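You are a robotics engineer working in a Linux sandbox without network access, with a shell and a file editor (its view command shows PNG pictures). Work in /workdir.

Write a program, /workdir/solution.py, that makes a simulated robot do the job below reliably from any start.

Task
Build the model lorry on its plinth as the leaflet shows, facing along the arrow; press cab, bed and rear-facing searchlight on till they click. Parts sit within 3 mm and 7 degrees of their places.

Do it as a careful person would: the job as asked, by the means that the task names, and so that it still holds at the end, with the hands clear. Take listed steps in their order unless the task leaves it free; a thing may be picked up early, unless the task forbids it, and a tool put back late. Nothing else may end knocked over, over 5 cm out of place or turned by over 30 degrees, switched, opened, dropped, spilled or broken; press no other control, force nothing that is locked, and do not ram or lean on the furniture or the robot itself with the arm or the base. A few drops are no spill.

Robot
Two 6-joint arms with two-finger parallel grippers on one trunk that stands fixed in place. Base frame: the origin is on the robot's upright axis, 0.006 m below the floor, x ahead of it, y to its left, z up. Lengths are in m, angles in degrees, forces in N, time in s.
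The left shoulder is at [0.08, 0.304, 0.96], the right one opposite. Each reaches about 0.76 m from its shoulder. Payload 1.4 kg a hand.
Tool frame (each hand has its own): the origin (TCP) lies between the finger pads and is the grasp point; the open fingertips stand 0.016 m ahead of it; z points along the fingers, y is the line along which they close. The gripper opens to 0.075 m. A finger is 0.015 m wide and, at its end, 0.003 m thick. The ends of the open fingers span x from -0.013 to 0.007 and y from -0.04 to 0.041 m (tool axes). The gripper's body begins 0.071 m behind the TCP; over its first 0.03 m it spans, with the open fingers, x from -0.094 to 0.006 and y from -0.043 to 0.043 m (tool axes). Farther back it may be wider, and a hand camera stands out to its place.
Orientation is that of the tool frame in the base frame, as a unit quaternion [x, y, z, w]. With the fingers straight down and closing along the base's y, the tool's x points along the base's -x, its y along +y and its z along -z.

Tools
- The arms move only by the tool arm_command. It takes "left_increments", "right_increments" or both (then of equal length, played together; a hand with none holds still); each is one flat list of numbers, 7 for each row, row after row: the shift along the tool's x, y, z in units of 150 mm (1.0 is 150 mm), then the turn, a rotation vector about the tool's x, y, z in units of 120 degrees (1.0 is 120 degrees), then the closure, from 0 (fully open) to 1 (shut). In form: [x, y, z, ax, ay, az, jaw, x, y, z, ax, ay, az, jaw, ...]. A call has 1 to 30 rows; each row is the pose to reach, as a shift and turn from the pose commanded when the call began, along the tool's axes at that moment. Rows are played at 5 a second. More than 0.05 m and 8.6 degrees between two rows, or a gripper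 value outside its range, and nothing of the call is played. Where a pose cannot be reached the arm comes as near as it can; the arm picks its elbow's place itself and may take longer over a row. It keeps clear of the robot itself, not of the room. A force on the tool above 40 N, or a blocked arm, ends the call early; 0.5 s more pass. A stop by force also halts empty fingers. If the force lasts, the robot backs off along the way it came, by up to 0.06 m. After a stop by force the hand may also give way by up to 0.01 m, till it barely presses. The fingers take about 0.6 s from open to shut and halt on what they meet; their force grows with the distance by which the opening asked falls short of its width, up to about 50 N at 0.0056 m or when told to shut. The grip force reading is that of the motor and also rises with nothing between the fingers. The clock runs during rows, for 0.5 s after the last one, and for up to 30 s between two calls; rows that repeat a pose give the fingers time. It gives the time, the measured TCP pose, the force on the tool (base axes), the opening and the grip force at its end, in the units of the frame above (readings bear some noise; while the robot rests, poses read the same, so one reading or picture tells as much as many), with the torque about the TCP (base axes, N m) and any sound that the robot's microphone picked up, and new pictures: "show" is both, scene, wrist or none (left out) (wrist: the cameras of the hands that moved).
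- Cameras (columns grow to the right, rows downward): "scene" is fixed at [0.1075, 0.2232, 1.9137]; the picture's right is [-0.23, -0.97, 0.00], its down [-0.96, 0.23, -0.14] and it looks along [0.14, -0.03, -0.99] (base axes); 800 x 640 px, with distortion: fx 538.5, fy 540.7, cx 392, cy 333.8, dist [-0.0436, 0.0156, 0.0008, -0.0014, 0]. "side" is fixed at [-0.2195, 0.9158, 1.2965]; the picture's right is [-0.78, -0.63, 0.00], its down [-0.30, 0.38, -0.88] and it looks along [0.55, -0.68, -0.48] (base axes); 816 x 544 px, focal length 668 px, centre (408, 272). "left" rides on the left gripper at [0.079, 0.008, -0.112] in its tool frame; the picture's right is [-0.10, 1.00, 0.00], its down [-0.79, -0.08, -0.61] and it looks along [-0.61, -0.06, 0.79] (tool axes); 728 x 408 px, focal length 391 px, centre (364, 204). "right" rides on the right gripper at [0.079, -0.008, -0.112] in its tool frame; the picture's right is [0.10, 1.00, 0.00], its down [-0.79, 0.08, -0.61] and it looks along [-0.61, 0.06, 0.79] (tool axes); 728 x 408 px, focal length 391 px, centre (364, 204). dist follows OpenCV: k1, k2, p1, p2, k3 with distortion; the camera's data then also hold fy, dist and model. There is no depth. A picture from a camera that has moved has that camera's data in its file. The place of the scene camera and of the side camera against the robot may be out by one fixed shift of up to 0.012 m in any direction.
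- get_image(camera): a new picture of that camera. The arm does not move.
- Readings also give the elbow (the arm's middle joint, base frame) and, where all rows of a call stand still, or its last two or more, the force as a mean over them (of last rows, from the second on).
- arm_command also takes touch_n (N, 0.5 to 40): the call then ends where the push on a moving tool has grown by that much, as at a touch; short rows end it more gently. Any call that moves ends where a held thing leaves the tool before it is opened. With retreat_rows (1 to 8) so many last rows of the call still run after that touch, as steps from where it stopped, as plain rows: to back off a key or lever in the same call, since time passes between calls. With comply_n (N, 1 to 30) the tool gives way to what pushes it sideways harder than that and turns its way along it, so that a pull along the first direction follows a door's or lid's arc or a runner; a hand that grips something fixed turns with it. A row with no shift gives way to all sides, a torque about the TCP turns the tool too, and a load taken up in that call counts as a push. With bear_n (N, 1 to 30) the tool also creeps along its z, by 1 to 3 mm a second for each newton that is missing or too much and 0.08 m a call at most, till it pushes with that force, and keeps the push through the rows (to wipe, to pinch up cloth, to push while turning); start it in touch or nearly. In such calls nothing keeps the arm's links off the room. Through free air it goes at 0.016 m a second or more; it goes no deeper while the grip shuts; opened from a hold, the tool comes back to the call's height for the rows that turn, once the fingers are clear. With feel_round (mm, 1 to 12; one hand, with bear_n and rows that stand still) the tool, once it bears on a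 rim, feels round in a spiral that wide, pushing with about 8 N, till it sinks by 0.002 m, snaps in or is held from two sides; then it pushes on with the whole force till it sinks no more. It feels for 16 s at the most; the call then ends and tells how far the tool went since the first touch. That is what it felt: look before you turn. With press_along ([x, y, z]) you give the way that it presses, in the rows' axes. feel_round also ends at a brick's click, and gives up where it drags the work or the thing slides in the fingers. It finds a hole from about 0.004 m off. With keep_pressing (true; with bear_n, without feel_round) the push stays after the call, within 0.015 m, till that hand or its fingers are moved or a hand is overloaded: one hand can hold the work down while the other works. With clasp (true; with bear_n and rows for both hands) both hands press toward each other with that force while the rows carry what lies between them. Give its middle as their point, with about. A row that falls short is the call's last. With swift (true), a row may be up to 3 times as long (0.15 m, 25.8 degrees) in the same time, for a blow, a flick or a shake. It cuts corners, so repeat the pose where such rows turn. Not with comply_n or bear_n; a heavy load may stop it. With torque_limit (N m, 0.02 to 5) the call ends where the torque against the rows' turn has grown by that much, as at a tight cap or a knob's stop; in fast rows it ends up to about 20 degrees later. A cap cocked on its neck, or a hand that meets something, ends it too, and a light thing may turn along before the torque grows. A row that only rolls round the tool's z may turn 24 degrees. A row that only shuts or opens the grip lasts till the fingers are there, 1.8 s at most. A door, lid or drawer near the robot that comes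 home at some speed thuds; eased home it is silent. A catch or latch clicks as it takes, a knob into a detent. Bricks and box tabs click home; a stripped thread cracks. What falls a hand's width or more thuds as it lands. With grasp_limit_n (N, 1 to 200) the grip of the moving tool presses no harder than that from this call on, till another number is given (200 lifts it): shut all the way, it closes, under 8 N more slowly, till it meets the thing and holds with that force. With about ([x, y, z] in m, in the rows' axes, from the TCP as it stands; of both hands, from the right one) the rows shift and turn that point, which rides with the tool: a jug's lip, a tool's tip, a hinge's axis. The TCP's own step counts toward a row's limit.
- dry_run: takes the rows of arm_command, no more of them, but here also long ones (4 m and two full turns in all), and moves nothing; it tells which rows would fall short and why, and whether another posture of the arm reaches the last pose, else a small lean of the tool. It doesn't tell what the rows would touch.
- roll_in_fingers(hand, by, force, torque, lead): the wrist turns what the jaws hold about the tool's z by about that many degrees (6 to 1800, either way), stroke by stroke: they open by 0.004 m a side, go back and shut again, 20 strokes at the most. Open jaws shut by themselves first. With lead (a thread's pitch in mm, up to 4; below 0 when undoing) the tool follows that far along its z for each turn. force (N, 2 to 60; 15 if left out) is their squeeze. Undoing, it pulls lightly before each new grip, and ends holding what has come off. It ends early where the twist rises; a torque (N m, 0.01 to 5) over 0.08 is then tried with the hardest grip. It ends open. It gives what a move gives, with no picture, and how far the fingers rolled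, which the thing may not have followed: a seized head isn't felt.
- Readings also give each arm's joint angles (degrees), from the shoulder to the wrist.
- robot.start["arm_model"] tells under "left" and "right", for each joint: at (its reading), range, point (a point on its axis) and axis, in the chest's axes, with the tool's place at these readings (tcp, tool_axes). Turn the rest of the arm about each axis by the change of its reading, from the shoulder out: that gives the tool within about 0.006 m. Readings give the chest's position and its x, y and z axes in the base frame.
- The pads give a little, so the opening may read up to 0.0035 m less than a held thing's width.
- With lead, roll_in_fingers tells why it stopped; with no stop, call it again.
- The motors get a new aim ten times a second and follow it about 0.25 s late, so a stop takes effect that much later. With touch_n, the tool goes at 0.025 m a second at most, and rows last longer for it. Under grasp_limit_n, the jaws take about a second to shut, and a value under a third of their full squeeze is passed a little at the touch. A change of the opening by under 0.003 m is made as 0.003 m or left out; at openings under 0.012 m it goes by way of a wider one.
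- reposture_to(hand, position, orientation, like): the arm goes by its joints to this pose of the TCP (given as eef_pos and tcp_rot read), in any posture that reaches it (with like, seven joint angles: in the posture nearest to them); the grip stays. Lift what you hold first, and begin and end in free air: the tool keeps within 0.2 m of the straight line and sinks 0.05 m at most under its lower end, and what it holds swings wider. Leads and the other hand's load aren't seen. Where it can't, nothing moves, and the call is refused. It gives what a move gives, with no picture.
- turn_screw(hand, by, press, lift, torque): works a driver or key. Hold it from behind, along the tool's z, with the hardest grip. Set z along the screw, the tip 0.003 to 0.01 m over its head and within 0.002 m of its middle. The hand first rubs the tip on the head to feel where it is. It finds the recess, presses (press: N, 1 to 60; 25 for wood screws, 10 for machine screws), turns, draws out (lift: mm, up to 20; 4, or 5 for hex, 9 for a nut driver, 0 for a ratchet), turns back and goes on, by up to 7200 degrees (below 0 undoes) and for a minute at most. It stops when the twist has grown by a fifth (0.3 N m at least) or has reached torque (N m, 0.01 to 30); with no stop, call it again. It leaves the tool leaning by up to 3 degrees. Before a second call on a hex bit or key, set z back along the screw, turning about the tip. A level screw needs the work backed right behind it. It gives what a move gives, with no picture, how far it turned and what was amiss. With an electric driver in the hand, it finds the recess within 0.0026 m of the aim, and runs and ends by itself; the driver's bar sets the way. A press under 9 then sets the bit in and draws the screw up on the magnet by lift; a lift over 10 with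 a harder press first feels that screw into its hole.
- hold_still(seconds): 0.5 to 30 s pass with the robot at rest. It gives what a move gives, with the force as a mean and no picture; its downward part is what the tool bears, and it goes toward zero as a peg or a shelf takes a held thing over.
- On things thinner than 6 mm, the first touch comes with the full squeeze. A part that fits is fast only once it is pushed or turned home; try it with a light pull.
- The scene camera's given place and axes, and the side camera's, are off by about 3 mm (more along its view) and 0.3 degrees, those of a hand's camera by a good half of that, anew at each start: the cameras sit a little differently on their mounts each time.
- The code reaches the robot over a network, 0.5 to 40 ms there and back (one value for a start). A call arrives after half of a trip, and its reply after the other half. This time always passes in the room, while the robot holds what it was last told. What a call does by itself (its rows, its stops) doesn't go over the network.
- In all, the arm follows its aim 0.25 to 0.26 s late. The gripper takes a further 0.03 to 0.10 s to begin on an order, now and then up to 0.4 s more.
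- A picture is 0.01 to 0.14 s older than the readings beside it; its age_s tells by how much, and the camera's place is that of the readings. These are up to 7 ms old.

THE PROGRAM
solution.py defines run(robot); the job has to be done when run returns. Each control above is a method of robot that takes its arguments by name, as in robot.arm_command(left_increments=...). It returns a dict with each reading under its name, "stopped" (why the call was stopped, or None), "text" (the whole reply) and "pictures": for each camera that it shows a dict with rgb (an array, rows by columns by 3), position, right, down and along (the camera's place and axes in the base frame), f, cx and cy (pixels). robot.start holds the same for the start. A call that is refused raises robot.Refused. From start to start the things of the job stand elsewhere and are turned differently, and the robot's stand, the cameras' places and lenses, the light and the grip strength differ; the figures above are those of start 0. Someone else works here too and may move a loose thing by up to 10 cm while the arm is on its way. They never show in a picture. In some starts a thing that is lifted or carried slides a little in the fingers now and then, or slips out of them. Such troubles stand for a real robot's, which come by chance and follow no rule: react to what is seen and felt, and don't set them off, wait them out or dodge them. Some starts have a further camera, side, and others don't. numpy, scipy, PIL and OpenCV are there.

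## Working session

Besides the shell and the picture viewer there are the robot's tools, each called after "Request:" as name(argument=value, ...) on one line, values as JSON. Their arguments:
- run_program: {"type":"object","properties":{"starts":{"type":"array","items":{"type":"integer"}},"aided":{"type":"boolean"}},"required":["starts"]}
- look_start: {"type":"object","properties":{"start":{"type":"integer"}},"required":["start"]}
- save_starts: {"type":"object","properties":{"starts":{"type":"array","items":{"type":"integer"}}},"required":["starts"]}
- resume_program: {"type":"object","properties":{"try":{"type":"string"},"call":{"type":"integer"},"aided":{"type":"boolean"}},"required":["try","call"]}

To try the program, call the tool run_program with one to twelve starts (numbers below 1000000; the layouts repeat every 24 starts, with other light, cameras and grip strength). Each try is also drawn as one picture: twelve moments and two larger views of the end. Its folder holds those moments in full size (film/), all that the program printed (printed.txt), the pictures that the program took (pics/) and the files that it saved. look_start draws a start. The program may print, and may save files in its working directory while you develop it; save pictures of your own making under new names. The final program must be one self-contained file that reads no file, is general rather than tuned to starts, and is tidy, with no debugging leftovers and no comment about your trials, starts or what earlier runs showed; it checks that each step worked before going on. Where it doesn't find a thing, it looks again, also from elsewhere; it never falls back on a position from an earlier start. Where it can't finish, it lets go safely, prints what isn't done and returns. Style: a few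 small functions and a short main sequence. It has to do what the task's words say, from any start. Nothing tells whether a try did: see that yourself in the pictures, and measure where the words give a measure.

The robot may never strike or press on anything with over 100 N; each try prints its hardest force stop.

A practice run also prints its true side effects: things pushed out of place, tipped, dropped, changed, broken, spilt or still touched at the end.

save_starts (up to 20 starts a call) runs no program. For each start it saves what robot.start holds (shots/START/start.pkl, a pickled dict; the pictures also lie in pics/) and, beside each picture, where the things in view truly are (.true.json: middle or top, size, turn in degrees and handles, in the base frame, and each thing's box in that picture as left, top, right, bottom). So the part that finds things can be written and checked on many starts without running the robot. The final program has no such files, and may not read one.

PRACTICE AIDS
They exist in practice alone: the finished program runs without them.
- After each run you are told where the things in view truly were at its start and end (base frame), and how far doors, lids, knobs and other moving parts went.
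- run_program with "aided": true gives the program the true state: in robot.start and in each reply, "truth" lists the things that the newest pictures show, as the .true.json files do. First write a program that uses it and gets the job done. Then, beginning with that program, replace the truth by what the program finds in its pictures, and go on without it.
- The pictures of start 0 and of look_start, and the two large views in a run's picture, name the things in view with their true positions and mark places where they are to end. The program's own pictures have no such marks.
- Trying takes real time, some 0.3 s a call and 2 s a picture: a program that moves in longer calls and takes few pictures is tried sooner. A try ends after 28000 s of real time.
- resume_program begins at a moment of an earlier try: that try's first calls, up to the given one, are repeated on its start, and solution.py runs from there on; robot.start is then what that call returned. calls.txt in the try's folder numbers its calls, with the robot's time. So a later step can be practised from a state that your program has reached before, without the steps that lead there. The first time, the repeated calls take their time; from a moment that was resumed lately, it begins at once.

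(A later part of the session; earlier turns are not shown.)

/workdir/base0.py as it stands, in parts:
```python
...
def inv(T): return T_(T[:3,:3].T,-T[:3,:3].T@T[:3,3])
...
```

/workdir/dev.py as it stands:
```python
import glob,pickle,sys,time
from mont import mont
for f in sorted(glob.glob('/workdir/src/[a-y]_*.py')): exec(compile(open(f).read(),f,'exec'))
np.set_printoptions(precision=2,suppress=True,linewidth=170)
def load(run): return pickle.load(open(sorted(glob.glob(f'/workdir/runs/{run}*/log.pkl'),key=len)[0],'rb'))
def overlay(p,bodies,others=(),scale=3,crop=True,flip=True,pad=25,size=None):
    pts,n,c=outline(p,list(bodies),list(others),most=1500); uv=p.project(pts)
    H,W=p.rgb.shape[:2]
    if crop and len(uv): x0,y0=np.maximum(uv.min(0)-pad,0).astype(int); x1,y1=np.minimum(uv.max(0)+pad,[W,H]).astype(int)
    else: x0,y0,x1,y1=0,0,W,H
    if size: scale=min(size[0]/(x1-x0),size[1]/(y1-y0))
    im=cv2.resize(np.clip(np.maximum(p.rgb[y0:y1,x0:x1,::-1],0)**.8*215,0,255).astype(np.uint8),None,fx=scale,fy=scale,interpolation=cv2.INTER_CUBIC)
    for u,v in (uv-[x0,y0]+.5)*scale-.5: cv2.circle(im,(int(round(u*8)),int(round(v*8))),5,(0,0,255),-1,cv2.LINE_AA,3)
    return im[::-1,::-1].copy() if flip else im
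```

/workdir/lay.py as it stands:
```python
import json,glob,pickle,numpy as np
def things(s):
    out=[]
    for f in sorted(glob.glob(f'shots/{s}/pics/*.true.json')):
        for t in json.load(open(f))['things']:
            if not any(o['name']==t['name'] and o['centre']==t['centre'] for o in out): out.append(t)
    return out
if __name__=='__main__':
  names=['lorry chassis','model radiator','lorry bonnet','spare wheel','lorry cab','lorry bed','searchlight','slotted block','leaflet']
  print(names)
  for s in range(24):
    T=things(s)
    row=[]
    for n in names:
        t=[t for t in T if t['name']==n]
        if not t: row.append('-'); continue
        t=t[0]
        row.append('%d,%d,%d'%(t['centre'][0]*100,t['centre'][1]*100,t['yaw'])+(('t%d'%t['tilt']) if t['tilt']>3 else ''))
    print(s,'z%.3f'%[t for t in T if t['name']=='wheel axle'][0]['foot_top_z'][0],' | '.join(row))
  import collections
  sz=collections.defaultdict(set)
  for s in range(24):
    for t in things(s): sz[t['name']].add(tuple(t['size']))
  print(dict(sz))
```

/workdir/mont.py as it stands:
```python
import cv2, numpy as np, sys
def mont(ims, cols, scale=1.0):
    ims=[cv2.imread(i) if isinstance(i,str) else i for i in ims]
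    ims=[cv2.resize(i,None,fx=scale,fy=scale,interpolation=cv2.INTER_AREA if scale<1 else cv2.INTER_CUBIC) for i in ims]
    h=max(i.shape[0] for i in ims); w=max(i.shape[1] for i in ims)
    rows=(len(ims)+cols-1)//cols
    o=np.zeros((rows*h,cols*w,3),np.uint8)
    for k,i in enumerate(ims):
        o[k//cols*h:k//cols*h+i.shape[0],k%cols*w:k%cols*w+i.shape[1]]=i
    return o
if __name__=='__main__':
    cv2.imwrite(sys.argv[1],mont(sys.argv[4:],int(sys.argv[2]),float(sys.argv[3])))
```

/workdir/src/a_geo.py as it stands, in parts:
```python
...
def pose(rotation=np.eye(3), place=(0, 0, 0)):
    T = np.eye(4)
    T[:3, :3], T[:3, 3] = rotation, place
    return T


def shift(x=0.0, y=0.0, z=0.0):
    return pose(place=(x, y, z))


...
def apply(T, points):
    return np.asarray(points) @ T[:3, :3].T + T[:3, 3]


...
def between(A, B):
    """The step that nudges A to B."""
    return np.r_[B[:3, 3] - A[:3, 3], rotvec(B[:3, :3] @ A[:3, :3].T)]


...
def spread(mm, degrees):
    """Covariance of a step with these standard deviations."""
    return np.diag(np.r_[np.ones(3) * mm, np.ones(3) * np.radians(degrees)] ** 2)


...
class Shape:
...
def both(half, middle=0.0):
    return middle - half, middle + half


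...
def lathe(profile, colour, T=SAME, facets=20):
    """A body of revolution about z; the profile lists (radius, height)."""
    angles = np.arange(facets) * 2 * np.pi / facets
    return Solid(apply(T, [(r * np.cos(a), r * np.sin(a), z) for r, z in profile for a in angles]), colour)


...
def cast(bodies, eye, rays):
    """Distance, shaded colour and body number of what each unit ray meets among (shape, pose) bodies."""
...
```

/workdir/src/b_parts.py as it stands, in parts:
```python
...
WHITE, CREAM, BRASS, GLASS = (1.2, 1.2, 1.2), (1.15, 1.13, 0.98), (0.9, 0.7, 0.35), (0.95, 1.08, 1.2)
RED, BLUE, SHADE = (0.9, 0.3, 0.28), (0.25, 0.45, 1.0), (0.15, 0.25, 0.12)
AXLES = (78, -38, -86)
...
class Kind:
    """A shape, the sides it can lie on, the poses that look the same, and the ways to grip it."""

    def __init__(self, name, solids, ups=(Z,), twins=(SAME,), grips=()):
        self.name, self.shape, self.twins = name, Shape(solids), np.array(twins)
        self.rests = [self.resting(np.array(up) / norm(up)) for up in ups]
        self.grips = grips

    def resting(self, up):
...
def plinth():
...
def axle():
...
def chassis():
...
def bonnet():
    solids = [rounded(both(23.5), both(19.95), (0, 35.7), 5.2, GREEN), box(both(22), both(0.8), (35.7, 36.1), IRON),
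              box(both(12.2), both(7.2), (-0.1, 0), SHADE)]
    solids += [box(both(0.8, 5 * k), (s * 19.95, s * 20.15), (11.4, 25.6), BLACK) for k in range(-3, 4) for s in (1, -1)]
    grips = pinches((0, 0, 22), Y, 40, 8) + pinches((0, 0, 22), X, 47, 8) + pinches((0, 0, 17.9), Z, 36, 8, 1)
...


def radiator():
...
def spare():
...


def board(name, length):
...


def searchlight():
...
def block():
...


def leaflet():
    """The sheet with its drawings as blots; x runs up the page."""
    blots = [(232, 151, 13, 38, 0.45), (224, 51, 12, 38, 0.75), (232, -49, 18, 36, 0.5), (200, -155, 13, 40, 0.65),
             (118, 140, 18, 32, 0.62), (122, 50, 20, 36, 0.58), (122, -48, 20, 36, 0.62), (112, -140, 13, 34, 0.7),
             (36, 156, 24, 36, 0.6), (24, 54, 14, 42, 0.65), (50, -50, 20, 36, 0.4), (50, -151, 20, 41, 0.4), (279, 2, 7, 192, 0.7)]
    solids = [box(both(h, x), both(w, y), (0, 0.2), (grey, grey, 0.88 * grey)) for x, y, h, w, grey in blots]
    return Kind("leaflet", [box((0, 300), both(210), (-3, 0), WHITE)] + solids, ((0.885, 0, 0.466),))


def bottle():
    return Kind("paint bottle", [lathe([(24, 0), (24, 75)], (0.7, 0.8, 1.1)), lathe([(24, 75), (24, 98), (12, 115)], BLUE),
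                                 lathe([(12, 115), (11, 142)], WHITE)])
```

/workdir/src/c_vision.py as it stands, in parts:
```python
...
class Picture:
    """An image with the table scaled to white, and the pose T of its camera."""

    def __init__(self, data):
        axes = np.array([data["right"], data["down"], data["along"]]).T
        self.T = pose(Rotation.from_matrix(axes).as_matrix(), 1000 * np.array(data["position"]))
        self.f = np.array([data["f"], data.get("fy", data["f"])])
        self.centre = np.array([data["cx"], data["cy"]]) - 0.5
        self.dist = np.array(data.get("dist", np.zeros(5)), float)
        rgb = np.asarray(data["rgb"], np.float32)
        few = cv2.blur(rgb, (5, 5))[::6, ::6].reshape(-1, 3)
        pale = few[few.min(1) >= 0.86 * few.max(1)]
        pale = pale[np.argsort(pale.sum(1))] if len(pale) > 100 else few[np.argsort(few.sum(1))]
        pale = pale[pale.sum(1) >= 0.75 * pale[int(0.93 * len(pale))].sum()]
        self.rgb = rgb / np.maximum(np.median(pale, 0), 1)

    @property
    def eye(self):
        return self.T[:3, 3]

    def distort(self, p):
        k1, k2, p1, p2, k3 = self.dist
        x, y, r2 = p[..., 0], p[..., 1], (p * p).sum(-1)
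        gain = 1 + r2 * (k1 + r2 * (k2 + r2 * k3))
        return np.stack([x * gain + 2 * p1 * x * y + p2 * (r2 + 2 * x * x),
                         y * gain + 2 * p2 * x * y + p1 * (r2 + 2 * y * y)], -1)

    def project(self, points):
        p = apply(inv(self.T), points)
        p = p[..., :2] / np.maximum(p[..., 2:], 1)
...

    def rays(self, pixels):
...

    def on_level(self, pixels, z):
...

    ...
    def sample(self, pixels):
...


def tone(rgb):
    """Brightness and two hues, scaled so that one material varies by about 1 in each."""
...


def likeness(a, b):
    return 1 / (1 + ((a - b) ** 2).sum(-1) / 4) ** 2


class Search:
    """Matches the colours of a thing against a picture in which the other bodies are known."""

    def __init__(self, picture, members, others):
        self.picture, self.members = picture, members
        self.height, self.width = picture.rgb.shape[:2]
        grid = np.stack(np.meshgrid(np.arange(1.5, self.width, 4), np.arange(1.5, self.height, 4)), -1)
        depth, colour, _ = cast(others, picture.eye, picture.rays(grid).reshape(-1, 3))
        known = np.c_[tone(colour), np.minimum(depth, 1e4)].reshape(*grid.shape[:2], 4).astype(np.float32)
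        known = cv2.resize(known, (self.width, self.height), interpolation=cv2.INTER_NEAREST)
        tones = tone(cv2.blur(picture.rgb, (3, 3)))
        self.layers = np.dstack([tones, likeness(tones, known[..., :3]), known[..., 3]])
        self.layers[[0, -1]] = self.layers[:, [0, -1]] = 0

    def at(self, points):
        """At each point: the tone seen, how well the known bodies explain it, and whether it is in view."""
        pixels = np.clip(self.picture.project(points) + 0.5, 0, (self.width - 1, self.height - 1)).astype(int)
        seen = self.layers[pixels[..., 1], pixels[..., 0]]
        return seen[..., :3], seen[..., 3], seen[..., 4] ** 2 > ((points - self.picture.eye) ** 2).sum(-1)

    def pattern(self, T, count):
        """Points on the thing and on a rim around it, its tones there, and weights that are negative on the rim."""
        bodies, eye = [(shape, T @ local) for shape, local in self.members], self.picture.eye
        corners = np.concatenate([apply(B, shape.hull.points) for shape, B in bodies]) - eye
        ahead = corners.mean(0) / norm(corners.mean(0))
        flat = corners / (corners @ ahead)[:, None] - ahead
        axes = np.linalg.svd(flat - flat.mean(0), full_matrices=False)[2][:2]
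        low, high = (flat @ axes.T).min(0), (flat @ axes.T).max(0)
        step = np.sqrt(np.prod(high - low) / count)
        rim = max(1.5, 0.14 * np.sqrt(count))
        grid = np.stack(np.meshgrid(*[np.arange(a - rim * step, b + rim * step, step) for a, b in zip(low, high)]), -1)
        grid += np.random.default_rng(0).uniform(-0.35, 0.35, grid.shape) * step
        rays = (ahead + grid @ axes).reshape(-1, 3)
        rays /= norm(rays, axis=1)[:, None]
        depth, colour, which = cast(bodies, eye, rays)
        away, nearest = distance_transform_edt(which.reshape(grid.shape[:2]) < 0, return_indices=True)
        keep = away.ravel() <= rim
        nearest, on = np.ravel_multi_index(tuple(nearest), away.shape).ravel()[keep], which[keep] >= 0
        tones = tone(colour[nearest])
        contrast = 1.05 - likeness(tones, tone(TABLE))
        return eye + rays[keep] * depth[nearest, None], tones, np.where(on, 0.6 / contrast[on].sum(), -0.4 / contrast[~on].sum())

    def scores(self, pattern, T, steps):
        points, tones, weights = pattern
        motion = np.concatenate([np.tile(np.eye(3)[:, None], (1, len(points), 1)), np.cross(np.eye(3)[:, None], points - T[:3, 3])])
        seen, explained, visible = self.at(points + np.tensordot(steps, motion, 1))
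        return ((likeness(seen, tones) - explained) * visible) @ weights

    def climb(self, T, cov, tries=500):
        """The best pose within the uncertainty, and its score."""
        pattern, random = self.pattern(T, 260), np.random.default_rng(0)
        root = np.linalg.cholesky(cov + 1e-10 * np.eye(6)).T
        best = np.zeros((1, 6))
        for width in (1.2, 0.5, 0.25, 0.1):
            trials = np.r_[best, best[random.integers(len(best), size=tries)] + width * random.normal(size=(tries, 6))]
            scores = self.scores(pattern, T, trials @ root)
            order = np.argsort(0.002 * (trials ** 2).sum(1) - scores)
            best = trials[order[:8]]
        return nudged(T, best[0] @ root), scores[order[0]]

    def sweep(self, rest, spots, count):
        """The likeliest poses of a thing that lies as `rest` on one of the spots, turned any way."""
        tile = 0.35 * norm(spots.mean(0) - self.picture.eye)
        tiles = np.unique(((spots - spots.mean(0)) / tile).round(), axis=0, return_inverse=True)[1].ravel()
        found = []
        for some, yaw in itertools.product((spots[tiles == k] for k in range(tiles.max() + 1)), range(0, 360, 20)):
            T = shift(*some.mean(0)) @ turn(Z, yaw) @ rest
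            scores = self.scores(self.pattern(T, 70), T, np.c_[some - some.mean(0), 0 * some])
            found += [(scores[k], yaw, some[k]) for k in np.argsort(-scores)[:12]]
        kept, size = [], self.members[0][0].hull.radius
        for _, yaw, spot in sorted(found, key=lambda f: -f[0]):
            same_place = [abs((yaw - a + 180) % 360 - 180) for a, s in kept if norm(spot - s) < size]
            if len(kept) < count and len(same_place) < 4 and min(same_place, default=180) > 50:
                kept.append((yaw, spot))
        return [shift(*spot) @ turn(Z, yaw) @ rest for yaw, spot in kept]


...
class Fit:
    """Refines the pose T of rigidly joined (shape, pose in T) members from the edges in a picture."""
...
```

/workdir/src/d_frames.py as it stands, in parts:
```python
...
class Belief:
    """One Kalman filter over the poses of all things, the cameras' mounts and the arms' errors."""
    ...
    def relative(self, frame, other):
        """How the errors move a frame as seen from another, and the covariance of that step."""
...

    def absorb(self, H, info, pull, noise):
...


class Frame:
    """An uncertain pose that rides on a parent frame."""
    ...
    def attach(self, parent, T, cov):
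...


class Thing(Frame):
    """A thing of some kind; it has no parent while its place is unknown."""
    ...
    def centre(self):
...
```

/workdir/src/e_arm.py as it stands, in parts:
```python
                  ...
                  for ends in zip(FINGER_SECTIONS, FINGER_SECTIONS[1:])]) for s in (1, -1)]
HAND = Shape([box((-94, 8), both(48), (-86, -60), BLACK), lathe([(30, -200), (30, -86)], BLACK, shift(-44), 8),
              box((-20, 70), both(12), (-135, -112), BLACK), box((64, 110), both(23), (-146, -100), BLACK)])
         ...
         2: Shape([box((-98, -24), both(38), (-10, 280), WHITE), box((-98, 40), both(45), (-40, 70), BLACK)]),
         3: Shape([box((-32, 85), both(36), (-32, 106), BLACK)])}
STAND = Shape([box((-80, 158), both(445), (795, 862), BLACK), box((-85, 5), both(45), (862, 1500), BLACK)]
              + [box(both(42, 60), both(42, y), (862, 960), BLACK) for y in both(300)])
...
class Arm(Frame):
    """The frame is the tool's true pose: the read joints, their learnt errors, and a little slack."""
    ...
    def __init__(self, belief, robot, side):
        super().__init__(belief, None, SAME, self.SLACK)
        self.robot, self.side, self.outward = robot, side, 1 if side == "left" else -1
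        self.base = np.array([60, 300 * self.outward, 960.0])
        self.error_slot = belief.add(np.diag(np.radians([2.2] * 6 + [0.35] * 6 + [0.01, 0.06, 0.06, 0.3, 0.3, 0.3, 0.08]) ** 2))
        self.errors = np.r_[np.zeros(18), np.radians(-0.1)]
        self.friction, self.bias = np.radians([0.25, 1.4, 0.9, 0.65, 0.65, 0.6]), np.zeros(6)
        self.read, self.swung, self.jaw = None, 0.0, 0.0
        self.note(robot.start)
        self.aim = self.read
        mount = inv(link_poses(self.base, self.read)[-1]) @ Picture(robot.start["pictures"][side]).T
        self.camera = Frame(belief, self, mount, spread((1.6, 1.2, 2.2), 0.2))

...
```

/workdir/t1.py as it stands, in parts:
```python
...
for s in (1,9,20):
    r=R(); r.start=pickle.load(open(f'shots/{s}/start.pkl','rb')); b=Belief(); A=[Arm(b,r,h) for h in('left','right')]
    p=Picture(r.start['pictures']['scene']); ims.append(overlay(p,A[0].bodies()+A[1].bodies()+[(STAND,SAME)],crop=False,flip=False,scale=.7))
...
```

View /workdir/v/a.png

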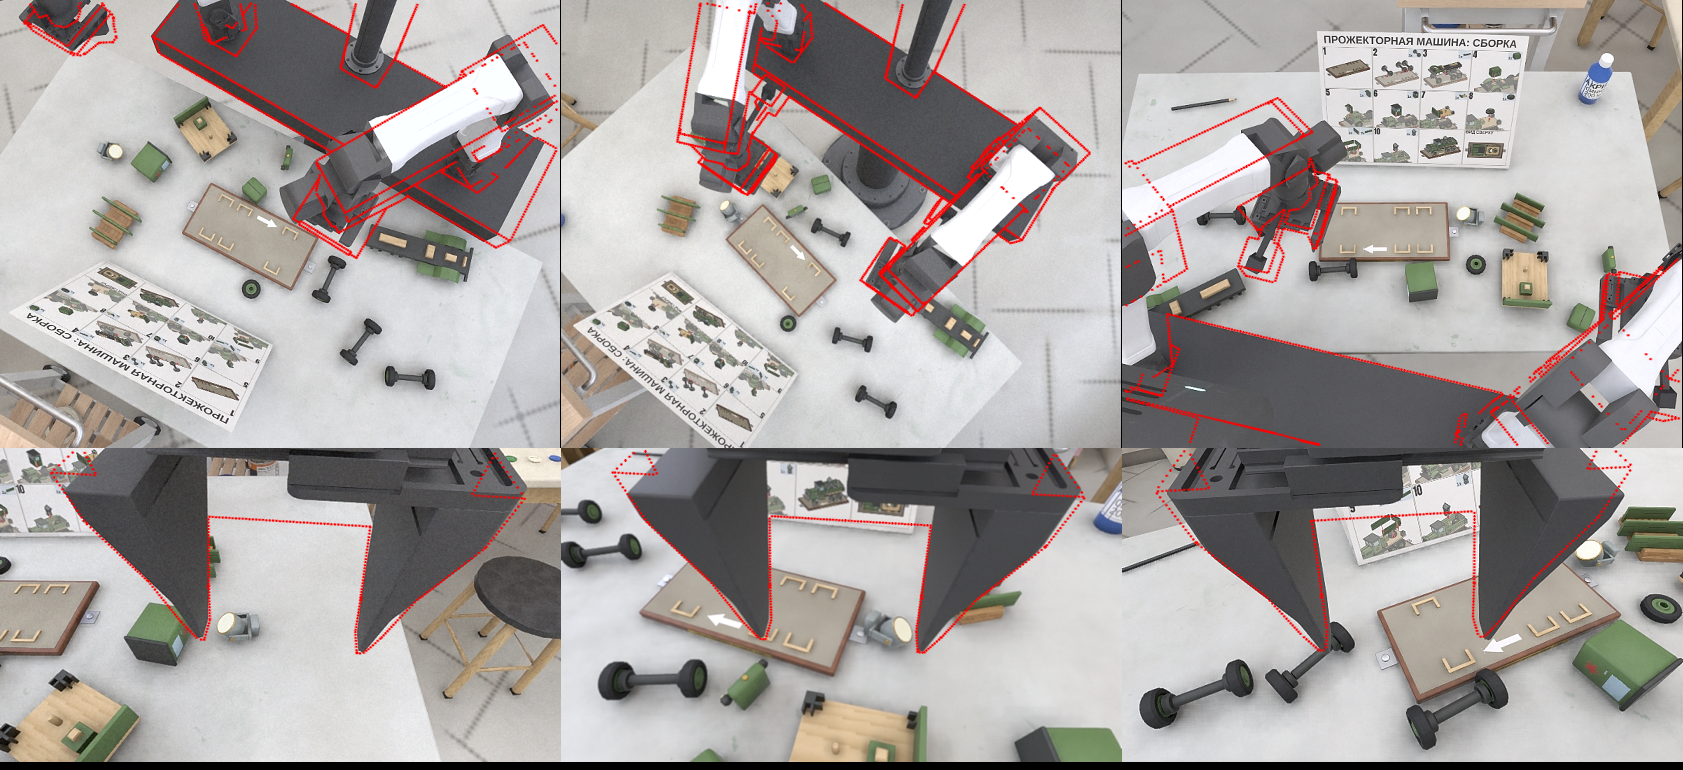

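```bash
cd /workdir && sed -i 's/3: Shape(\[box((-32, 85)/3: Shape([box((-85, 32)/; s/both(48), (-86, -60), BLACK)/both(48), (-86, -63), BLACK)/' src/e_arm.py && cat > src/f_bench.py <<'E'
# ---------------------------------------------------------------- the bench

SIDE_BOARD, TAIL_BOARD = board("side board", 100), board("tail board", 67)
MODEL_ERROR = spread(0.12, 0.08)


def lying(mm, degrees):
    """Uncertainty of a thing that lies on something level."""
    return spread((mm, mm, 0.5), (1, 1, degrees))


class Bench:
    """The robot and the things on its table."""

    def __init__(self, robot):
        self.robot, self.belief = robot, Belief()
        self.arms = [Arm(self.belief, robot, side) for side in ("left", "right")]
        self.overhead = Frame(self.belief, None, Picture(robot.start["pictures"]["scene"]).T, spread(7, 0.3))
        self.table = Frame(self.belief, None, shift(0, 0, 740), spread((0, 0, 12), 0))
        kinds = [plinth(), leaflet(), bottle(), chassis(), bed(), block(), cab(), *[axle()] * 3, bonnet(), spare(),
                 radiator(), searchlight(), SIDE_BOARD, SIDE_BOARD, TAIL_BOARD]
        self.things = [Thing(self.belief, kind) for kind in kinds]

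    def all(self, name):
        return [thing for thing in self.things if thing.name == name]

    def __getitem__(self, name):
        return self.all(name)[0]

    def bodies(self, without=()):
        things = [(thing.shape, thing.T) for thing in self.things if thing.parent and thing not in without]
        return things + [(STAND, SAME)] + [body for arm in self.arms if arm not in without for body in arm.bodies()]

    def snap(self, arm=None):
        name = arm.side if arm else "scene"
        return Picture(self.robot.get_image(camera=name)["pictures"][name], arm.camera if arm else self.overhead)

    def group(self, thing):
        """The shapes to look for, which for the block include its boards, and all other bodies."""
        boards = [t for t in self.things if t.parent is thing and thing.name == "slotted block"]
        return [(thing.shape, SAME)] + [(t.shape, t.local) for t in boards], self.bodies([thing] + boards)

    def see(self, picture, thing, least=0.6):
        """Measures a thing near where it is expected; tells whether it was there."""
        members, others = self.group(thing)
        H, cov = self.belief.relative(thing, picture.frame)
        cov = cov + 4 * MODEL_ERROR
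        blur = np.sqrt(cov.diagonal()[:3].max() + cov.diagonal()[3:].max() * thing.shape.hull.radius ** 2)
        start, reaches = thing.T, (6, 3)
        if blur * picture.f[0] / norm(thing.centre - picture.eye) > 3:
            start, reaches = Search(picture, members, others).climb(thing.T, cov)[0], (12, 8, 4, 3)
        fit = Fit(picture, members, thing.T, cov, others, reaches, start)
        trace("see", picture, thing, fit, others)
        if fit.score >= least:
            pull = np.linalg.solve(fit.cov, between(thing.T, fit.T))
            self.belief.absorb(H, fit.info, pull, MODEL_ERROR + 0.003 * np.diag(cov.diagonal()))
        return fit.score >= least

    def find(self, picture, thing, rests, around=None, least=0.3):
        """Searches the table, or the part of it around a point, for a thing that lies in one of these ways."""
        members, others = self.group(thing)
        search, size = Search(picture, members, others), thing.shape.hull.radius
        x, y = ((60, 900), both(800)) if around is None else (both(30, c) for c in around[:2])
        step = max(5, size / 12)
        spots = np.array(list(itertools.product(np.arange(*x, step), np.arange(*y, step), [self.table.T[2, 3]])))
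        if size < 200:
            _, explained, visible = search.at(spots + apply(rests[0], thing.shape.hull.centre))
            spots = spots[visible & (explained < 0.85)]
        best = (least, None)
        guesses = [search.climb(T, lying(step, 9), 100) for rest in rests if len(spots) for T in search.sweep(rest, spots, 12)]
        for T, _ in sorted(guesses, key=lambda guess: -guess[1])[:5]:
            fit = Fit(picture, members, T, lying(3, 5), others, (6, 3))
            score = (0.4 + 0.6 * fit.score) * search.scores(search.pattern(fit.T, 900), fit.T, np.zeros((1, 6)))[0]
            trace("guess", thing, fit, score)
            best = max(best, (score, fit.T), key=lambda pair: pair[0])
        if best[1] is not None:
            thing.attach(self.table, best[1], lying(200, 20))
            H, _ = self.belief.relative(thing, picture.frame)
            self.belief.absorb(H, np.linalg.inv(spread((2, 2, 30), 3)), np.zeros(6), MODEL_ERROR)
        return best[1] is not None


E
python3 - <<'E'
s=open('/workdir/src/c_vision.py').read()
s=s.replace('''    def __init__(self, data):
        axes = np.array([data["right"], data["down"], data["along"]]).T
        self.T = pose(Rotation.from_matrix(axes).as_matrix(), 1000 * np.array(data["position"]))
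''','''    def __init__(self, data, frame=None):
        axes = np.array([data["right"], data["down"], data["along"]]).T
        self.given, self.frame = pose(Rotation.from_matrix(axes).as_matrix(), 1000 * np.array(data["position"])), frame
''')
s=s.replace('''    @property
    def eye(self):''','''    @property
    def T(self):
        return self.frame.T if self.frame else self.given

    @property
    def eye(self):''')
open('/workdir/src/c_vision.py','w').write(s)
s=open('/workdir/dev.py').read()
s+='''
def trace(*a): pass
'''
open('/workdir/dev.py','w').write("import os\nos.environ['OPENBLAS_NUM_THREADS']='1'\n"+s)
E
cat > t2.py <<'E'
import dev
from dev import *
from lay import things
G=[]
dev.trace=lambda k,*a:G.append(a) if k=='guess' else 0
class R: pass
NM={'axle':'wheel axle','chassis':'lorry chassis','bed':'lorry bed','cab':'lorry cab','bonnet':'lorry bonnet','radiator':'model radiator'}
ims=[]
for s in map(int,sys.argv[2:]):
    r=R(); r.start=pickle.load(open(f'shots/{s}/start.pkl','rb')); b=Bench(r); p=Picture(r.start['pictures']['scene'],b.overhead); TT=things(s); out=[]; t0=time.time()
    bl=b['slotted block']
    for t,y in zip(b.things[-3:],(-36,0,36)): t.attach(bl,shift(0,y,22),lying(1,1))
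    for t in b.things[:-3]:
        G.clear(); ok=b.find(p,t,t.kind.rests[:1],least=.2); sc=sorted([(g[2],g[1].score,i) for i,g in enumerate(G)])[::-1]
        far=[c[0] for c in sc if norm((G[c[2]][1].T-G[sc[0][2]][1].T)[:3,3])>70]+[0]
        tr=[x for x in TT if x['name']==NM.get(t.name,t.name)]; e=''
        if ok and tr:
            x=min(tr,key=lambda x:norm(np.array(x['centre'])*1000-t.centre)); yaw=np.degrees(np.arctan2(-t.T[0,1],t.T[1,1]))
            m={'axle':180,'bonnet':180,'spare wheel':1}.get(t.name,360); o={'slotted block':0,'leaflet':90}.get(t.name,180)
            e='/%d/%d'%(norm((np.array(x['centre'])*1000-t.centre)[:2]),(yaw-x['yaw']-o+m/2)%m-m/2)
        out.append('%s %d,%d,%d%s'%(t.name[:3],sc[0][0]*100,sc[0][1]*100,far[0]*100,e))
    P=b['plinth'].T; print(s,'%ds'%(time.time()-t0),P[:2,3].round(),round(np.degrees(np.arctan2(P[1,0],P[0,0]))),' '.join(out),flush=True)
    ims.append(overlay(p,[(t.shape,t.T) for t in b.things if t.parent and t.T[2,3]>500],flip=False,size=(800,640)))
cv2.imwrite(sys.argv[1],mont(ims,2))
E
python3 t2.py v/a.png 0 1 9 20
```

```text
0 56s [425. 209.] 104 pli 49,92,18 lea 27,46,24/447/178 pai 16,44,5 cha 31,96,10/13/0 bed 51,65,5/9/0 slo 42,60,10/11/0 cab 54,74,8/9/0 axl 64,96,63/11/0 axl 63,96,15/15/0 axl 15,31,11 bon 60,97,14/8/2 spa 42,86,14/12/0 rad 41,89,15/11/0 sea 31,78,13/8/0
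1 27s [410. -30.] 94 pli 64,97,12 lea 32,8,22 pai 6,11,5 cha 49,83,15/16/0 bed 41,65,10/17/0 slo 48,77,9/17/0 cab 58,83,7/18/0 axl 69,94,65/16/0 axl 65,89,62/16/0 axl 62,85,29/16/0 bon 15,24,2 spa 65,98,6/16/0 rad 11,37,9 sea 27,55,12/16/-1
9 30s [520. -15.] 79 pli 65,98,14 lea 42,7,22 pai 6,14,2 cha 49,87,22/7/0 bed 9,10,8 slo 45,69,2/4/0 cab 5,18,4 axl 68,98,67/5/0 axl 67,96,61/4/0 axl 61,85,26/6/0 bon 15,26,9 spa 57,92,9/5/0 rad 38,83,12/3/0 sea 32,59,14/7/79
20 28s [458. -37.] 103 pli 53,90,15 lea 16,28,9 pai 4,5,4 cha 31,82,14/6/0 bed 51,62,6/7/0 slo 47,69,9/7/0 cab 56,80,14/6/0 axl 52,87,27/5/0 axl 27,85,11/5/0 axl 13,85,11 bon 51,73,15/8/0 spa 64,98,17/6/0 rad 49,84,15/8/0 sea 28,69,15/7/1
```

View /workdir/v/a.png

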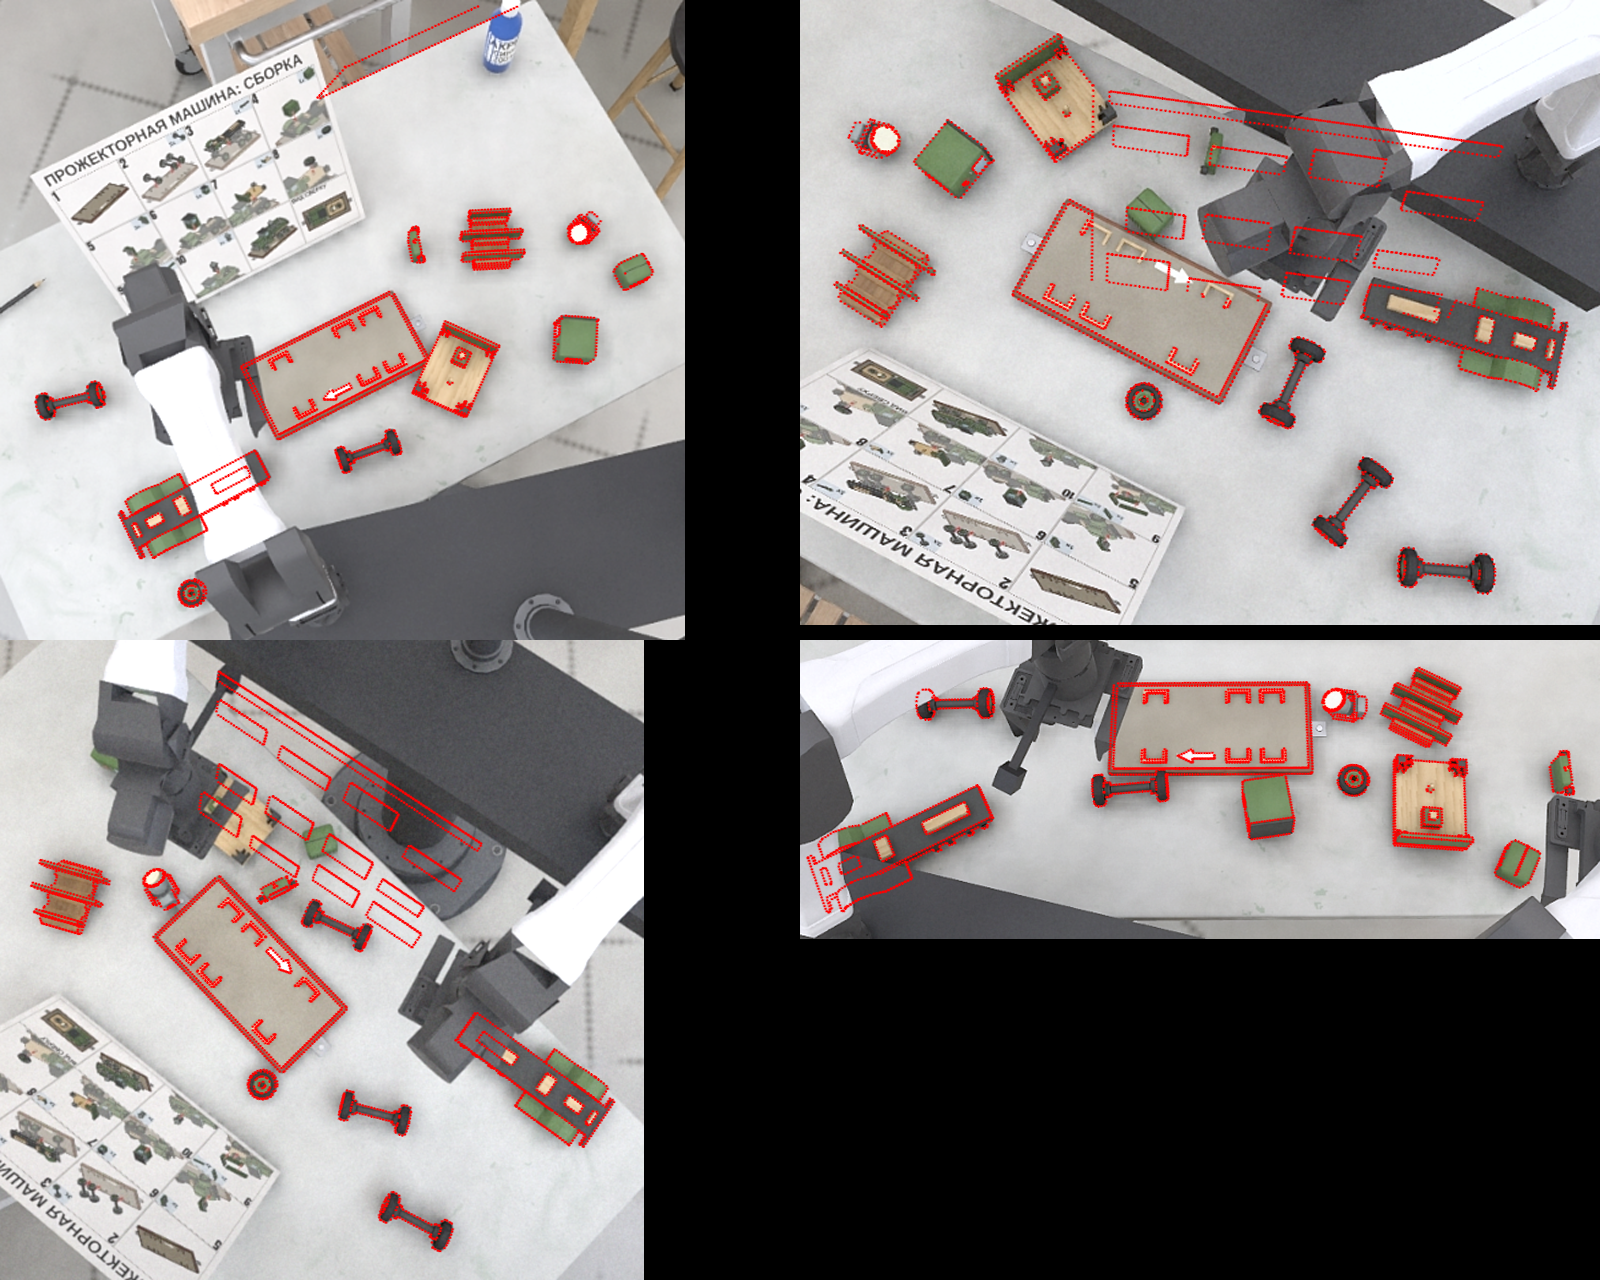

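```bash
cd /workdir && python3 -m cProfile -s tottime t2.py v/a.png 1 | head -24 | cut -c1-150; python3 -c "
from dev import *
from lay import things
print({t['name'] for s in range(24) for t in things(s)})
ims=[]
for s,(u,v) in {0:(488,28),20:(680,112),3:(426,40),2:(770,362),5:(772,282),16:(770,298)}.items():
    p=Picture(pickle.load(open(f'shots/{s}/start.pkl','rb'))['pictures']['scene'])
    c=cv2.getRectSubPix(p.rgb,(100,100),(u,v)); ims.append(np.clip(c[...,::-1]*200,0,255).astype(np.uint8)); m=c[...,2]>2*c[...,0]; print(s,np.median(c[m],0),p.on_level([u,v],800),p.eye,p.f)
cv2.imwrite('v/a.png',mont(ims,6,2.6))"
```

```text
1 31s [410. -30.] 94 pli 64,97,12 lea 32,8,22 pai 6,11,5 cha 49,83,15/16/0 bed 41,65,10/17/0 slo 48,77,9/17/0 cab 58,83,7/18/0 axl 69,94,65/16/0 axl 6
         7450770 function calls (7435342 primitive calls) in 32.819 seconds

   Ordered by: internal time

   ncalls  tottime  percall  cumtime  percall filename:lineno(function)
   205945    6.853    0.000    6.853    0.000 {method 'reduce' of 'numpy.ufunc' objects}
     4013    4.771    0.001   15.712    0.004 c_vision.py:81(at)
     4996    2.795    0.001    7.872    0.002 c_vision.py:34(project)
     3792    2.374    0.001    3.797    0.001 a_geo.py:165(cast)
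     7790    1.646    0.000    3.863    0.000 c_vision.py:63(likeness)
     5616    1.482    0.000    3.737    0.001 c_vision.py:27(distort)
    20716    1.349    0.000    1.353    0.000 a_geo.py:44(apply)
     4366    0.882    0.000    0.883    0.000 _methods.py:98(_clip)
   437919    0.865    0.000    1.548    0.000 _linalg.py:2623(norm)
     3496    0.803    0.000    5.771    0.002 c_vision.py:87(pattern)
       14    0.705    0.050   24.940    1.781 c_vision.py:127(sweep)
     4000    0.603    0.000   20.680    0.005 c_vision.py:109(scores)
    62808    0.501    0.000    0.636    0.000 a_geo.py:170(towards)
     4000    0.357    0.000    0.409    0.000 numeric.py:1002(tensordot)
   433081    0.305    0.000    0.305    0.000 {method 'dot' of 'numpy.ndarray' objects}
    16988    0.299    0.000    0.321    0.000 shape_base.py:380(stack)
     3500    0.285    0.000    0.384    0.000 _linalg.py:1689(svd)
   148874    0.244    0.000    0.244    0.000 {method 'astype' of 'numpy.ndarray' objects}
{'spare wheel', 'paint bottle', 'tail board', 'lorry bed', 'side board', 'wheel axle', 'lorry bonnet', 'lorry cab', 'searchlight', 'slotted block', 'leaflet', 'lorry chassis', 'model radiator'}
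0 [0.29 0.46 0.87] [ 898.1  -191.49  800.  ] [ 107.5  223.2 1913.7] [538.5 540.7]
20 [0.27 0.42 0.82] [ 934.29 -449.34  800.  ] [   8.6 -166.9 1843.8] [776.9 780.1]
3 [0.29 0.46 0.88] [ 884.94 -311.76  800.  ] [ 228.5  390.1 1833.4] [533.8 536. ]
2 [0.26 0.42 0.81] [ 911.65 -451.42  800.  ] [ 192.1 -363.1 1814.5] [713.9 716.9]
5 [0.28 0.44 0.84] [ 734.31 -692.5   800.  ] [  21.1 -151.9 2174.1] [842.1 845.6]
16 [0.27 0.43 0.81] [ 873.66 -500.19  800.  ] [ 199.6 -181.8 1819.3] [594.4 596.8]
```

View /workdir/v/a.png

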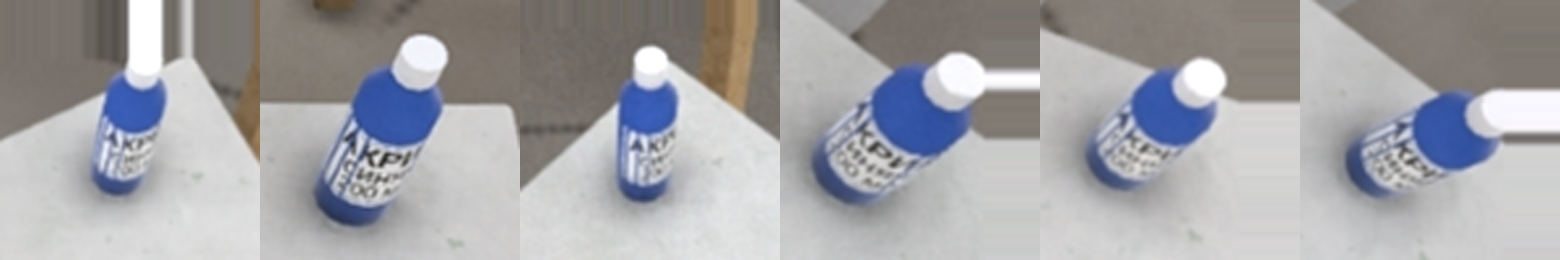

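```bash
cd /workdir && python3 - <<'E'
import re
s=open('src/c_vision.py').read()
s=s.replace('''    return 1 / (1 + ((a - b) ** 2).sum(-1) / 4) ** 2''','''    d = (a - b) ** 2
    return 16 / (4 + d[..., 0] + d[..., 1] + d[..., 2]) ** 2''')
a=s.index('    def __init__(self, picture, members, others):\n        self.picture, self.members'); b=s.index('    def pattern(')
s=s[:a]+'''    def __init__(self, picture, members, others):
        self.picture, self.members = picture, members
        height, width = picture.rgb.shape[:2]
        grid = np.stack(np.meshgrid(np.arange(1.5, width, 4), np.arange(1.5, height, 4)), -1)
        depth, colour, _ = cast(others, picture.eye, picture.rays(grid).reshape(-1, 3))
        known = np.c_[tone(colour), np.minimum(depth, 1e4)].reshape(*grid.shape[:2], 4).astype(np.float32)
        known = cv2.resize(known, (width, height), interpolation=cv2.INTER_NEAREST)
        tones = tone(cv2.blur(picture.rgb, (3, 3)))
        self.layers = tones, likeness(tones, known[..., :3]), known[..., 3].copy()

    def sight(self, points):
        """Column, row and distance of points."""
        return np.r_[self.picture.project(points).T, [norm(points - self.picture.eye, axis=1)]]

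    def at(self, sights):
        """The tones seen there, how well the known bodies explain them, and whether the view is free."""
        u, v, distance = sights.astype(np.float32)
        seen, explained, depth = (cv2.remap(layer, u, v, cv2.INTER_NEAREST) for layer in self.layers)
        return seen, explained, depth > distance

'''+s[b:]
a=s.index('    def scores('); b=s.index('    def climb(')
s=s[:a]+'''    def scores(self, pattern, T, steps):
        """How well the pattern matches after each step; about 0 for no match, 1 at best."""
        points, tones, weights = pattern
        points = np.r_[points, T[None, :3, 3]]
        here = self.sight(points)
        slide = np.stack([self.sight(points + axis) - here for axis in (X, Y, Z)], -1)
        motion = np.dstack([slide, np.cross(points - T[:3, 3], slide), here[..., None]])
        motion = (motion[:, :-1] - motion[:, -1:]).transpose(0, 2, 1)
        sights = np.c_[steps, np.ones(len(steps))] @ motion + self.sight(T[:3, 3] + steps[:, :3])[..., None]
        seen, explained, visible = self.at(sights)
        return ((likeness(seen, tones) - explained) * visible) @ weights

'''+s[b:]
s=s.replace('''        found = []
        for some''','''        found, size = [], self.members[0][0].hull.radius
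        for some''').replace("self.pattern(T, 70)","self.pattern(T, max(70, size))").replace("        kept, size = [], self.members[0][0].hull.radius\n","        kept = []\n")
s=s.replace("for k in np.argsort(-scores)[:12]]","for k in np.argsort(-scores)[:12] if scores[k] > 0.05]")
s=s.replace('''            if len(kept) < count and len(same_place) < 4 and min(same_place, default=180) > 50:
                kept.append((yaw, spot))
''','''            if len(same_place) < 5 and min(same_place, default=180) > 50:
                kept.append((yaw, spot))
            if len(kept) == count:
                break
''')
s=s.replace("tile = 0.35 * norm","tile = 0.45 * norm")
open('src/c_vision.py','w').write(s)
s=open('src/f_bench.py').read()
s=s.replace('''        spots = np.array(list(itertools.product(np.arange(*x, step), np.arange(*y, step), [self.table.T[2, 3]])))
        if size < 200:
            _, explained, visible = search.at(spots + apply(rests[0], thing.shape.hull.centre))
            spots = spots[visible & (explained < 0.85)]
''','''        grid = np.stack(np.meshgrid(np.arange(*x, step), np.arange(*y, step), [self.table.T[2, 3]]), -1)
        spots = grid.reshape(-1, 3)
        _, explained, visible = search.at(search.sight(spots + apply(rests[0], thing.shape.hull.centre)).reshape(3, len(grid), -1))
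        spots = spots[(visible & (explained < 0.85)).ravel() | (size > 200)]
''').replace("((60, 900), both(800))","((60, 950), both(800))").replace("size / 12","size / 14")
s=s.replace("return [(thing.shape, SAME)] + [(t.shape","return [(thing.kind.marks, SAME)] + [(t.shape")
open('src/f_bench.py','w').write(s)
s=open('src/b_parts.py').read()
s=s.replace("grips=()):","grips=(), marks=None):").replace("        self.grips = grips\n","        self.grips, self.marks = grips, Shape(marks) if marks else self.shape\n")
s=s.replace("+ solids, ((0.885, 0, 0.466),))","+ solids, ((0.885, 0, 0.466),), marks=solids)")
a=s.index('def bottle')
s=s[:a]+'''def bottle():
    return Kind("paint bottle", [lathe([(28, 0), (28, 100), (15, 120)], BLUE), lathe([(28.2, 25), (28.2, 80)], (1, 1.05, 1.2)),
                                 lathe([(16, 120), (16, 142)], WHITE)])


'''
s=s.replace("(0.25, 0.45, 1.0)","(0.33, 0.52, 1.0)")
open('src/b_parts.py','w').write(s)
E
(python3 t2.py v/a.png 0 1 2 3 4 5 6 7 8 9 10 11 > /tmp/o1 & python3 t2.py v/b.png 12 13 14 15 16 17 18 19 20 21 22 23 >/tmp/o2; wait; cat /tmp/o1 /tmp/o2 | sed -E 's/,[0-9]+,/,/g; s#/[0-9]{1,2}/(-?[0-3]) # #g')
```

```text
0 16s [425. 209.] 104 pli 49,18 lea 8,5 pai 28,0 cha 16,10 bed 51,7 slo 42,0 cab 54,13 axl 64,63 axl 63,11 axl 12,11 bon 60,18 spa 42,0 rad 41,16 sea 31,13/9/1
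1 12s [410. -30.] 94 pli 64,14 lea 16,10 pai 7,0 cha 58,18 bed 47,0 slo 47,0 cab 58,0 axl 69,65 axl 65,61 axl 61,29 bon 43,7 spa 65,0 rad 35,11 sea 27,11/16/-1
2 12s [510.  32.] 94 pli 65,21 lea 5,4 pai 23,0 cha 53,19 bed 55,0 slo 47,0 cab 53,13 axl 65,64 axl 64,11 axl 27,23 bon 60,9 spa 58,0 rad 46,13 sea 31,15/7/-1
3 14s [481. 159.] 95 pli 49,14 lea 6,3 pai 29,0 cha 11,10 bed 51,0 slo 39,0 cab 69,0 axl 68,65 axl 65,64 axl 64,13 bon 57,12 spa 55,0 rad 46,12 sea 39,13/11/0
4 11s [553. -80.] 79 pli 56,11 lea 14,4 pai 7,0 cha 66,19 bed 10,8 slo 25,10 cab 57,11 axl 69,68 axl 68,63 axl 63,15 bon 56,13 spa 64,0 rad 54,15 sea 17,16
5 13s [0. 0.] 0 pli 13,11 lea 16,5 pai 24,0 cha 6,6 bed 9,0 slo 41,0 cab 33,0/4/-176 axl 61,59 axl 59,43 axl 43,14 bon 58,0 spa 59,0 rad 49,15 sea 33,15/1/0
6 15s [452.  48.] 95 pli 32,16 lea 10,5 pai 24,0 cha 10,10 bed 48,0 slo 41,0 cab 50,16 axl 62,60 axl 60,41 axl 41,28 bon 57,0 spa 50,0 rad 39,18 sea 38,14/4/0
7 16s [590. -21.] 83 pli 58,17 lea 12,6 pai 7,0 cha 64,20 bed 52,0 slo 37,0 cab 54,15 axl 64,64 axl 64,49 axl 49,29 bon 59,15 spa 14,10 rad 46,15 sea 39,15/8/-1
8 13s [463.  -5.] 81 pli 36,17 lea 12,4 pai 26,0 cha 12,10 bed 30,0 slo 30,0 cab 54,0 axl 64,62 axl 62,57 axl 57,29 bon 29,17 spa 47,0 rad 37,17 sea 42,12/4/-1
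9 13s [520. -15.] 79 pli 64,14 lea 13,3 pai 6,6 cha 49,22 bed 27,0 slo 45,0 cab 15,0 axl 68,68 axl 68,62 axl 62,29 bon 54,5 spa 56,9 rad 38,11 sea 30,13/3/86
10 13s [454. 174.] 99 pli 35,17 lea 14,5 pai 27,0 cha 12,8 bed 50,5 slo 39,0 cab 56,14 axl 62,48 axl 48,45 axl 45,12 bon 43,20 spa 53,0 rad 43,19 sea 41,14/10/-2
11 11s [425.  27.] 89 pli 67,20 lea 3,3 pai 6,0 cha 31,16 bed 20,10 slo 44,10 cab 66,5 axl 63,61 axl 61,33 axl 33,27 bon 59,0 spa 65,0 rad 51,14 sea 26,13/10/-55
12 13s [487. -32.] 85 pli 41,17 lea 14,5 pai 24,8 cha 24,10 bed 51,0 slo 42,0 cab 64,6 axl 62,61 axl 61,30 axl 30,27 bon 61,13 spa 16,0 rad 50,14 sea 26,14/12/0
13 13s [489.  64.] -86 pli 28,18 lea 15,4 pai 12,0 cha 9,9 bed 49,6 slo 45,12 cab 57,0 axl 65,59 axl 59,10 axl 28,11 bon 48,16 spa 16,0 rad 49,19 sea 42,15/2/0
14 15s [0. 0.] 0 pli 17,15 lea 7,6 pai 30,0 cha 64,20 bed 13,13 slo 46,0 cab 56,5 axl 68,65 axl 66,64 axl 64,31 bon 59,0/3/10 spa 60,0 rad 54,12 sea 44,16/2/2
15 12s [ 400. -123.] 82 pli 43,17 lea 5,3 pai 23,0/16/-74 cha 8,7 bed 39,0 slo 41,10 cab 54,11 axl 58,25 axl 25,20 axl 20,10 bon 54,11 spa 32,0 rad 42,15 sea 28,16/11/73
16 12s [493. -14.] 92 pli 57,13 lea 15,2 pai 24,0 cha 17,9 bed 52,0 slo 43,0 cab 57,18 axl 47,12 axl 12,10 axl 12,10 bon 57,17 spa 28,0 rad 40,16 sea 40,15/13/0
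17 10s [467.  38.] 78 pli 54,12 lea 12,3 pai 25,0 cha 63,22 bed 32,0 slo 22,0 cab 14,14 axl 71,65 axl 65,39 axl 39,12 bon 60,14 spa 55,0 rad 38,12 sea 40,10/11/1
18 9s [509. -27.] 77 pli 64,19 lea 12,2 pai 6,6 cha 49,9 bed 18,9 slo 48,0 cab 18,0 axl 71,69 axl 69,65 axl 65,10 bon 38,15 spa 66,0 rad 44,13 sea 25,15/14/-29
19 14s [ 529. -171.] 78 pli 54,10 lea 9,4 pai 30,0 cha 66,21 bed 53,0 slo 43,10 cab 57,0 axl 65,63 axl 63,61 axl 61,11 bon 59,12 spa 55,0 rad 38,15 sea 32,17/10/0
20 12s [458. -37.] 103 pli 54,15 lea 15,5 pai 24,0 cha 15,10 bed 51,0 slo 47,0 cab 56,15 axl 53,26 axl 27,15 axl 15,11 bon 51,0 spa 65,0 rad 49,16 sea 28,15/8/1
21 12s [536.   8.] 85 pli 62,16 lea 15,4 pai 21,0 cha 36,9 bed 56,0 slo 44,0 cab 62,18 axl 63,24 axl 24,16/13/-6 axl 9,8 bon 63,15 spa 62,0 rad 44,14 sea 46,14/8/-1
22 13s [0. 0.] 0 pli 16,13 lea 16,4 pai 23,0 cha 8,7 bed 15,8 slo 36,0 cab 61,0 axl 62,62 axl 62,60 axl 60,29 bon 12,8 spa 39,0 rad 40,14 sea 33,16/9/4
23 14s [485. -38.] 94 pli 58,17 lea 7,7 pai 24,0 cha 36,9 bed 52,0 slo 45,0 cab 57,5 axl 64,12 axl 27,12 axl 28,12 bon 56,18 spa 58,0 rad 50,12 sea 36,14/12/0
```

```bash
cd /workdir && cat > t3.py <<'E'
from dev import *
from lay import things
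class R: pass
ims=[]
for s in (0,2,3,11,15,20):
    r=R(); r.start=pickle.load(open(f'shots/{s}/start.pkl','rb')); b=Bench(r); p=Picture(r.start['pictures']['scene'],b.overhead)
    t=b['leaflet']; m,o=b.group(t); S=Search(p,m,o)
    spots=np.stack(np.meshgrid(np.arange(60,950,17),np.arange(-800,800,17),[740]),-1).reshape(-1,3)
    g=sorted([S.climb(T,lying(17,9),100) for T in S.sweep(t.kind.rests[0],spots,12)],key=lambda g:-g[1])
    print(s,np.array([x[1] for x in g]))
    ims.append(overlay(p,[(t.shape,g[0][0])],flip=False,size=(520,420)))
    u,v=np.meshgrid(np.arange(210,-210,-1.),np.arange(300,0,-1.)); im=p.sample(p.project(apply(g[0][0],np.stack([v,u,0*u],-1))))
    print(np.percentile(im.reshape(-1,3),70,axis=0),np.array([im[int(300-x.centre[0]-x.half[0]):int(300-x.centre[0]+x.half[0]),int(210-x.centre[1]-x.half[1]):int(210-x.centre[1]+x.half[1])].mean() for x in t.kind.marks.solids]))
cv2.imwrite('v/a.png',mont(ims,3))
E
python3 t3.py
```

```text
0 [0.18 0.18 0.16 0.16 0.16 0.15 0.14 0.09 0.08 0.07 0.06 0.05]
[0.61 0.58 0.55] [0.68 0.45 0.26 0.48 0.61 0.31 0.25 0.56 0.45 0.31 0.27 0.56 0.46]
2 [0.31 0.16 0.15 0.15 0.13 0.11 0.1  0.09 0.08 0.07 0.07 0.05]
[1.12 1.1  1.1 ] [0.65 0.78 0.71 0.7  0.7  0.74 0.75 0.8  0.76 0.8  0.51 0.65 0.97]
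3 [0.16 0.15 0.13 0.13 0.12 0.1  0.09 0.08 0.08 0.07 0.07 0.06]
[0.64 0.57 0.49] [0.29 0.28 0.32 0.44 0.59 0.31 0.31 0.46 0.72 0.57 0.33 0.54 0.29]
11 [0.13 0.12 0.12 0.11 0.1  0.1  0.09 0.07 0.06 0.06 0.05]
[0.47 0.47 0.48] [0.81 0.4  0.3  0.3  0.44 0.29 0.45 0.36 0.58 0.28 0.42 0.37 0.61]
15 [0.14 0.13 0.1  0.1  0.1  0.1  0.09 0.09 0.09 0.08 0.05 0.04]
[1.07 1.08 1.1 ] [1.26 1.3  1.01 0.44 0.9  0.62 0.41 0.76 0.53 0.82 0.38 0.5  0.91]
20 [0.25 0.15 0.15 0.13 0.11 0.08 0.07 0.06 0.06 0.06 0.06 0.05]
[1.09 1.08 1.09] [0.76 0.77 0.73 0.72 0.75 0.78 0.75 0.77 0.64 0.85 0.53 0.61 0.81]
```

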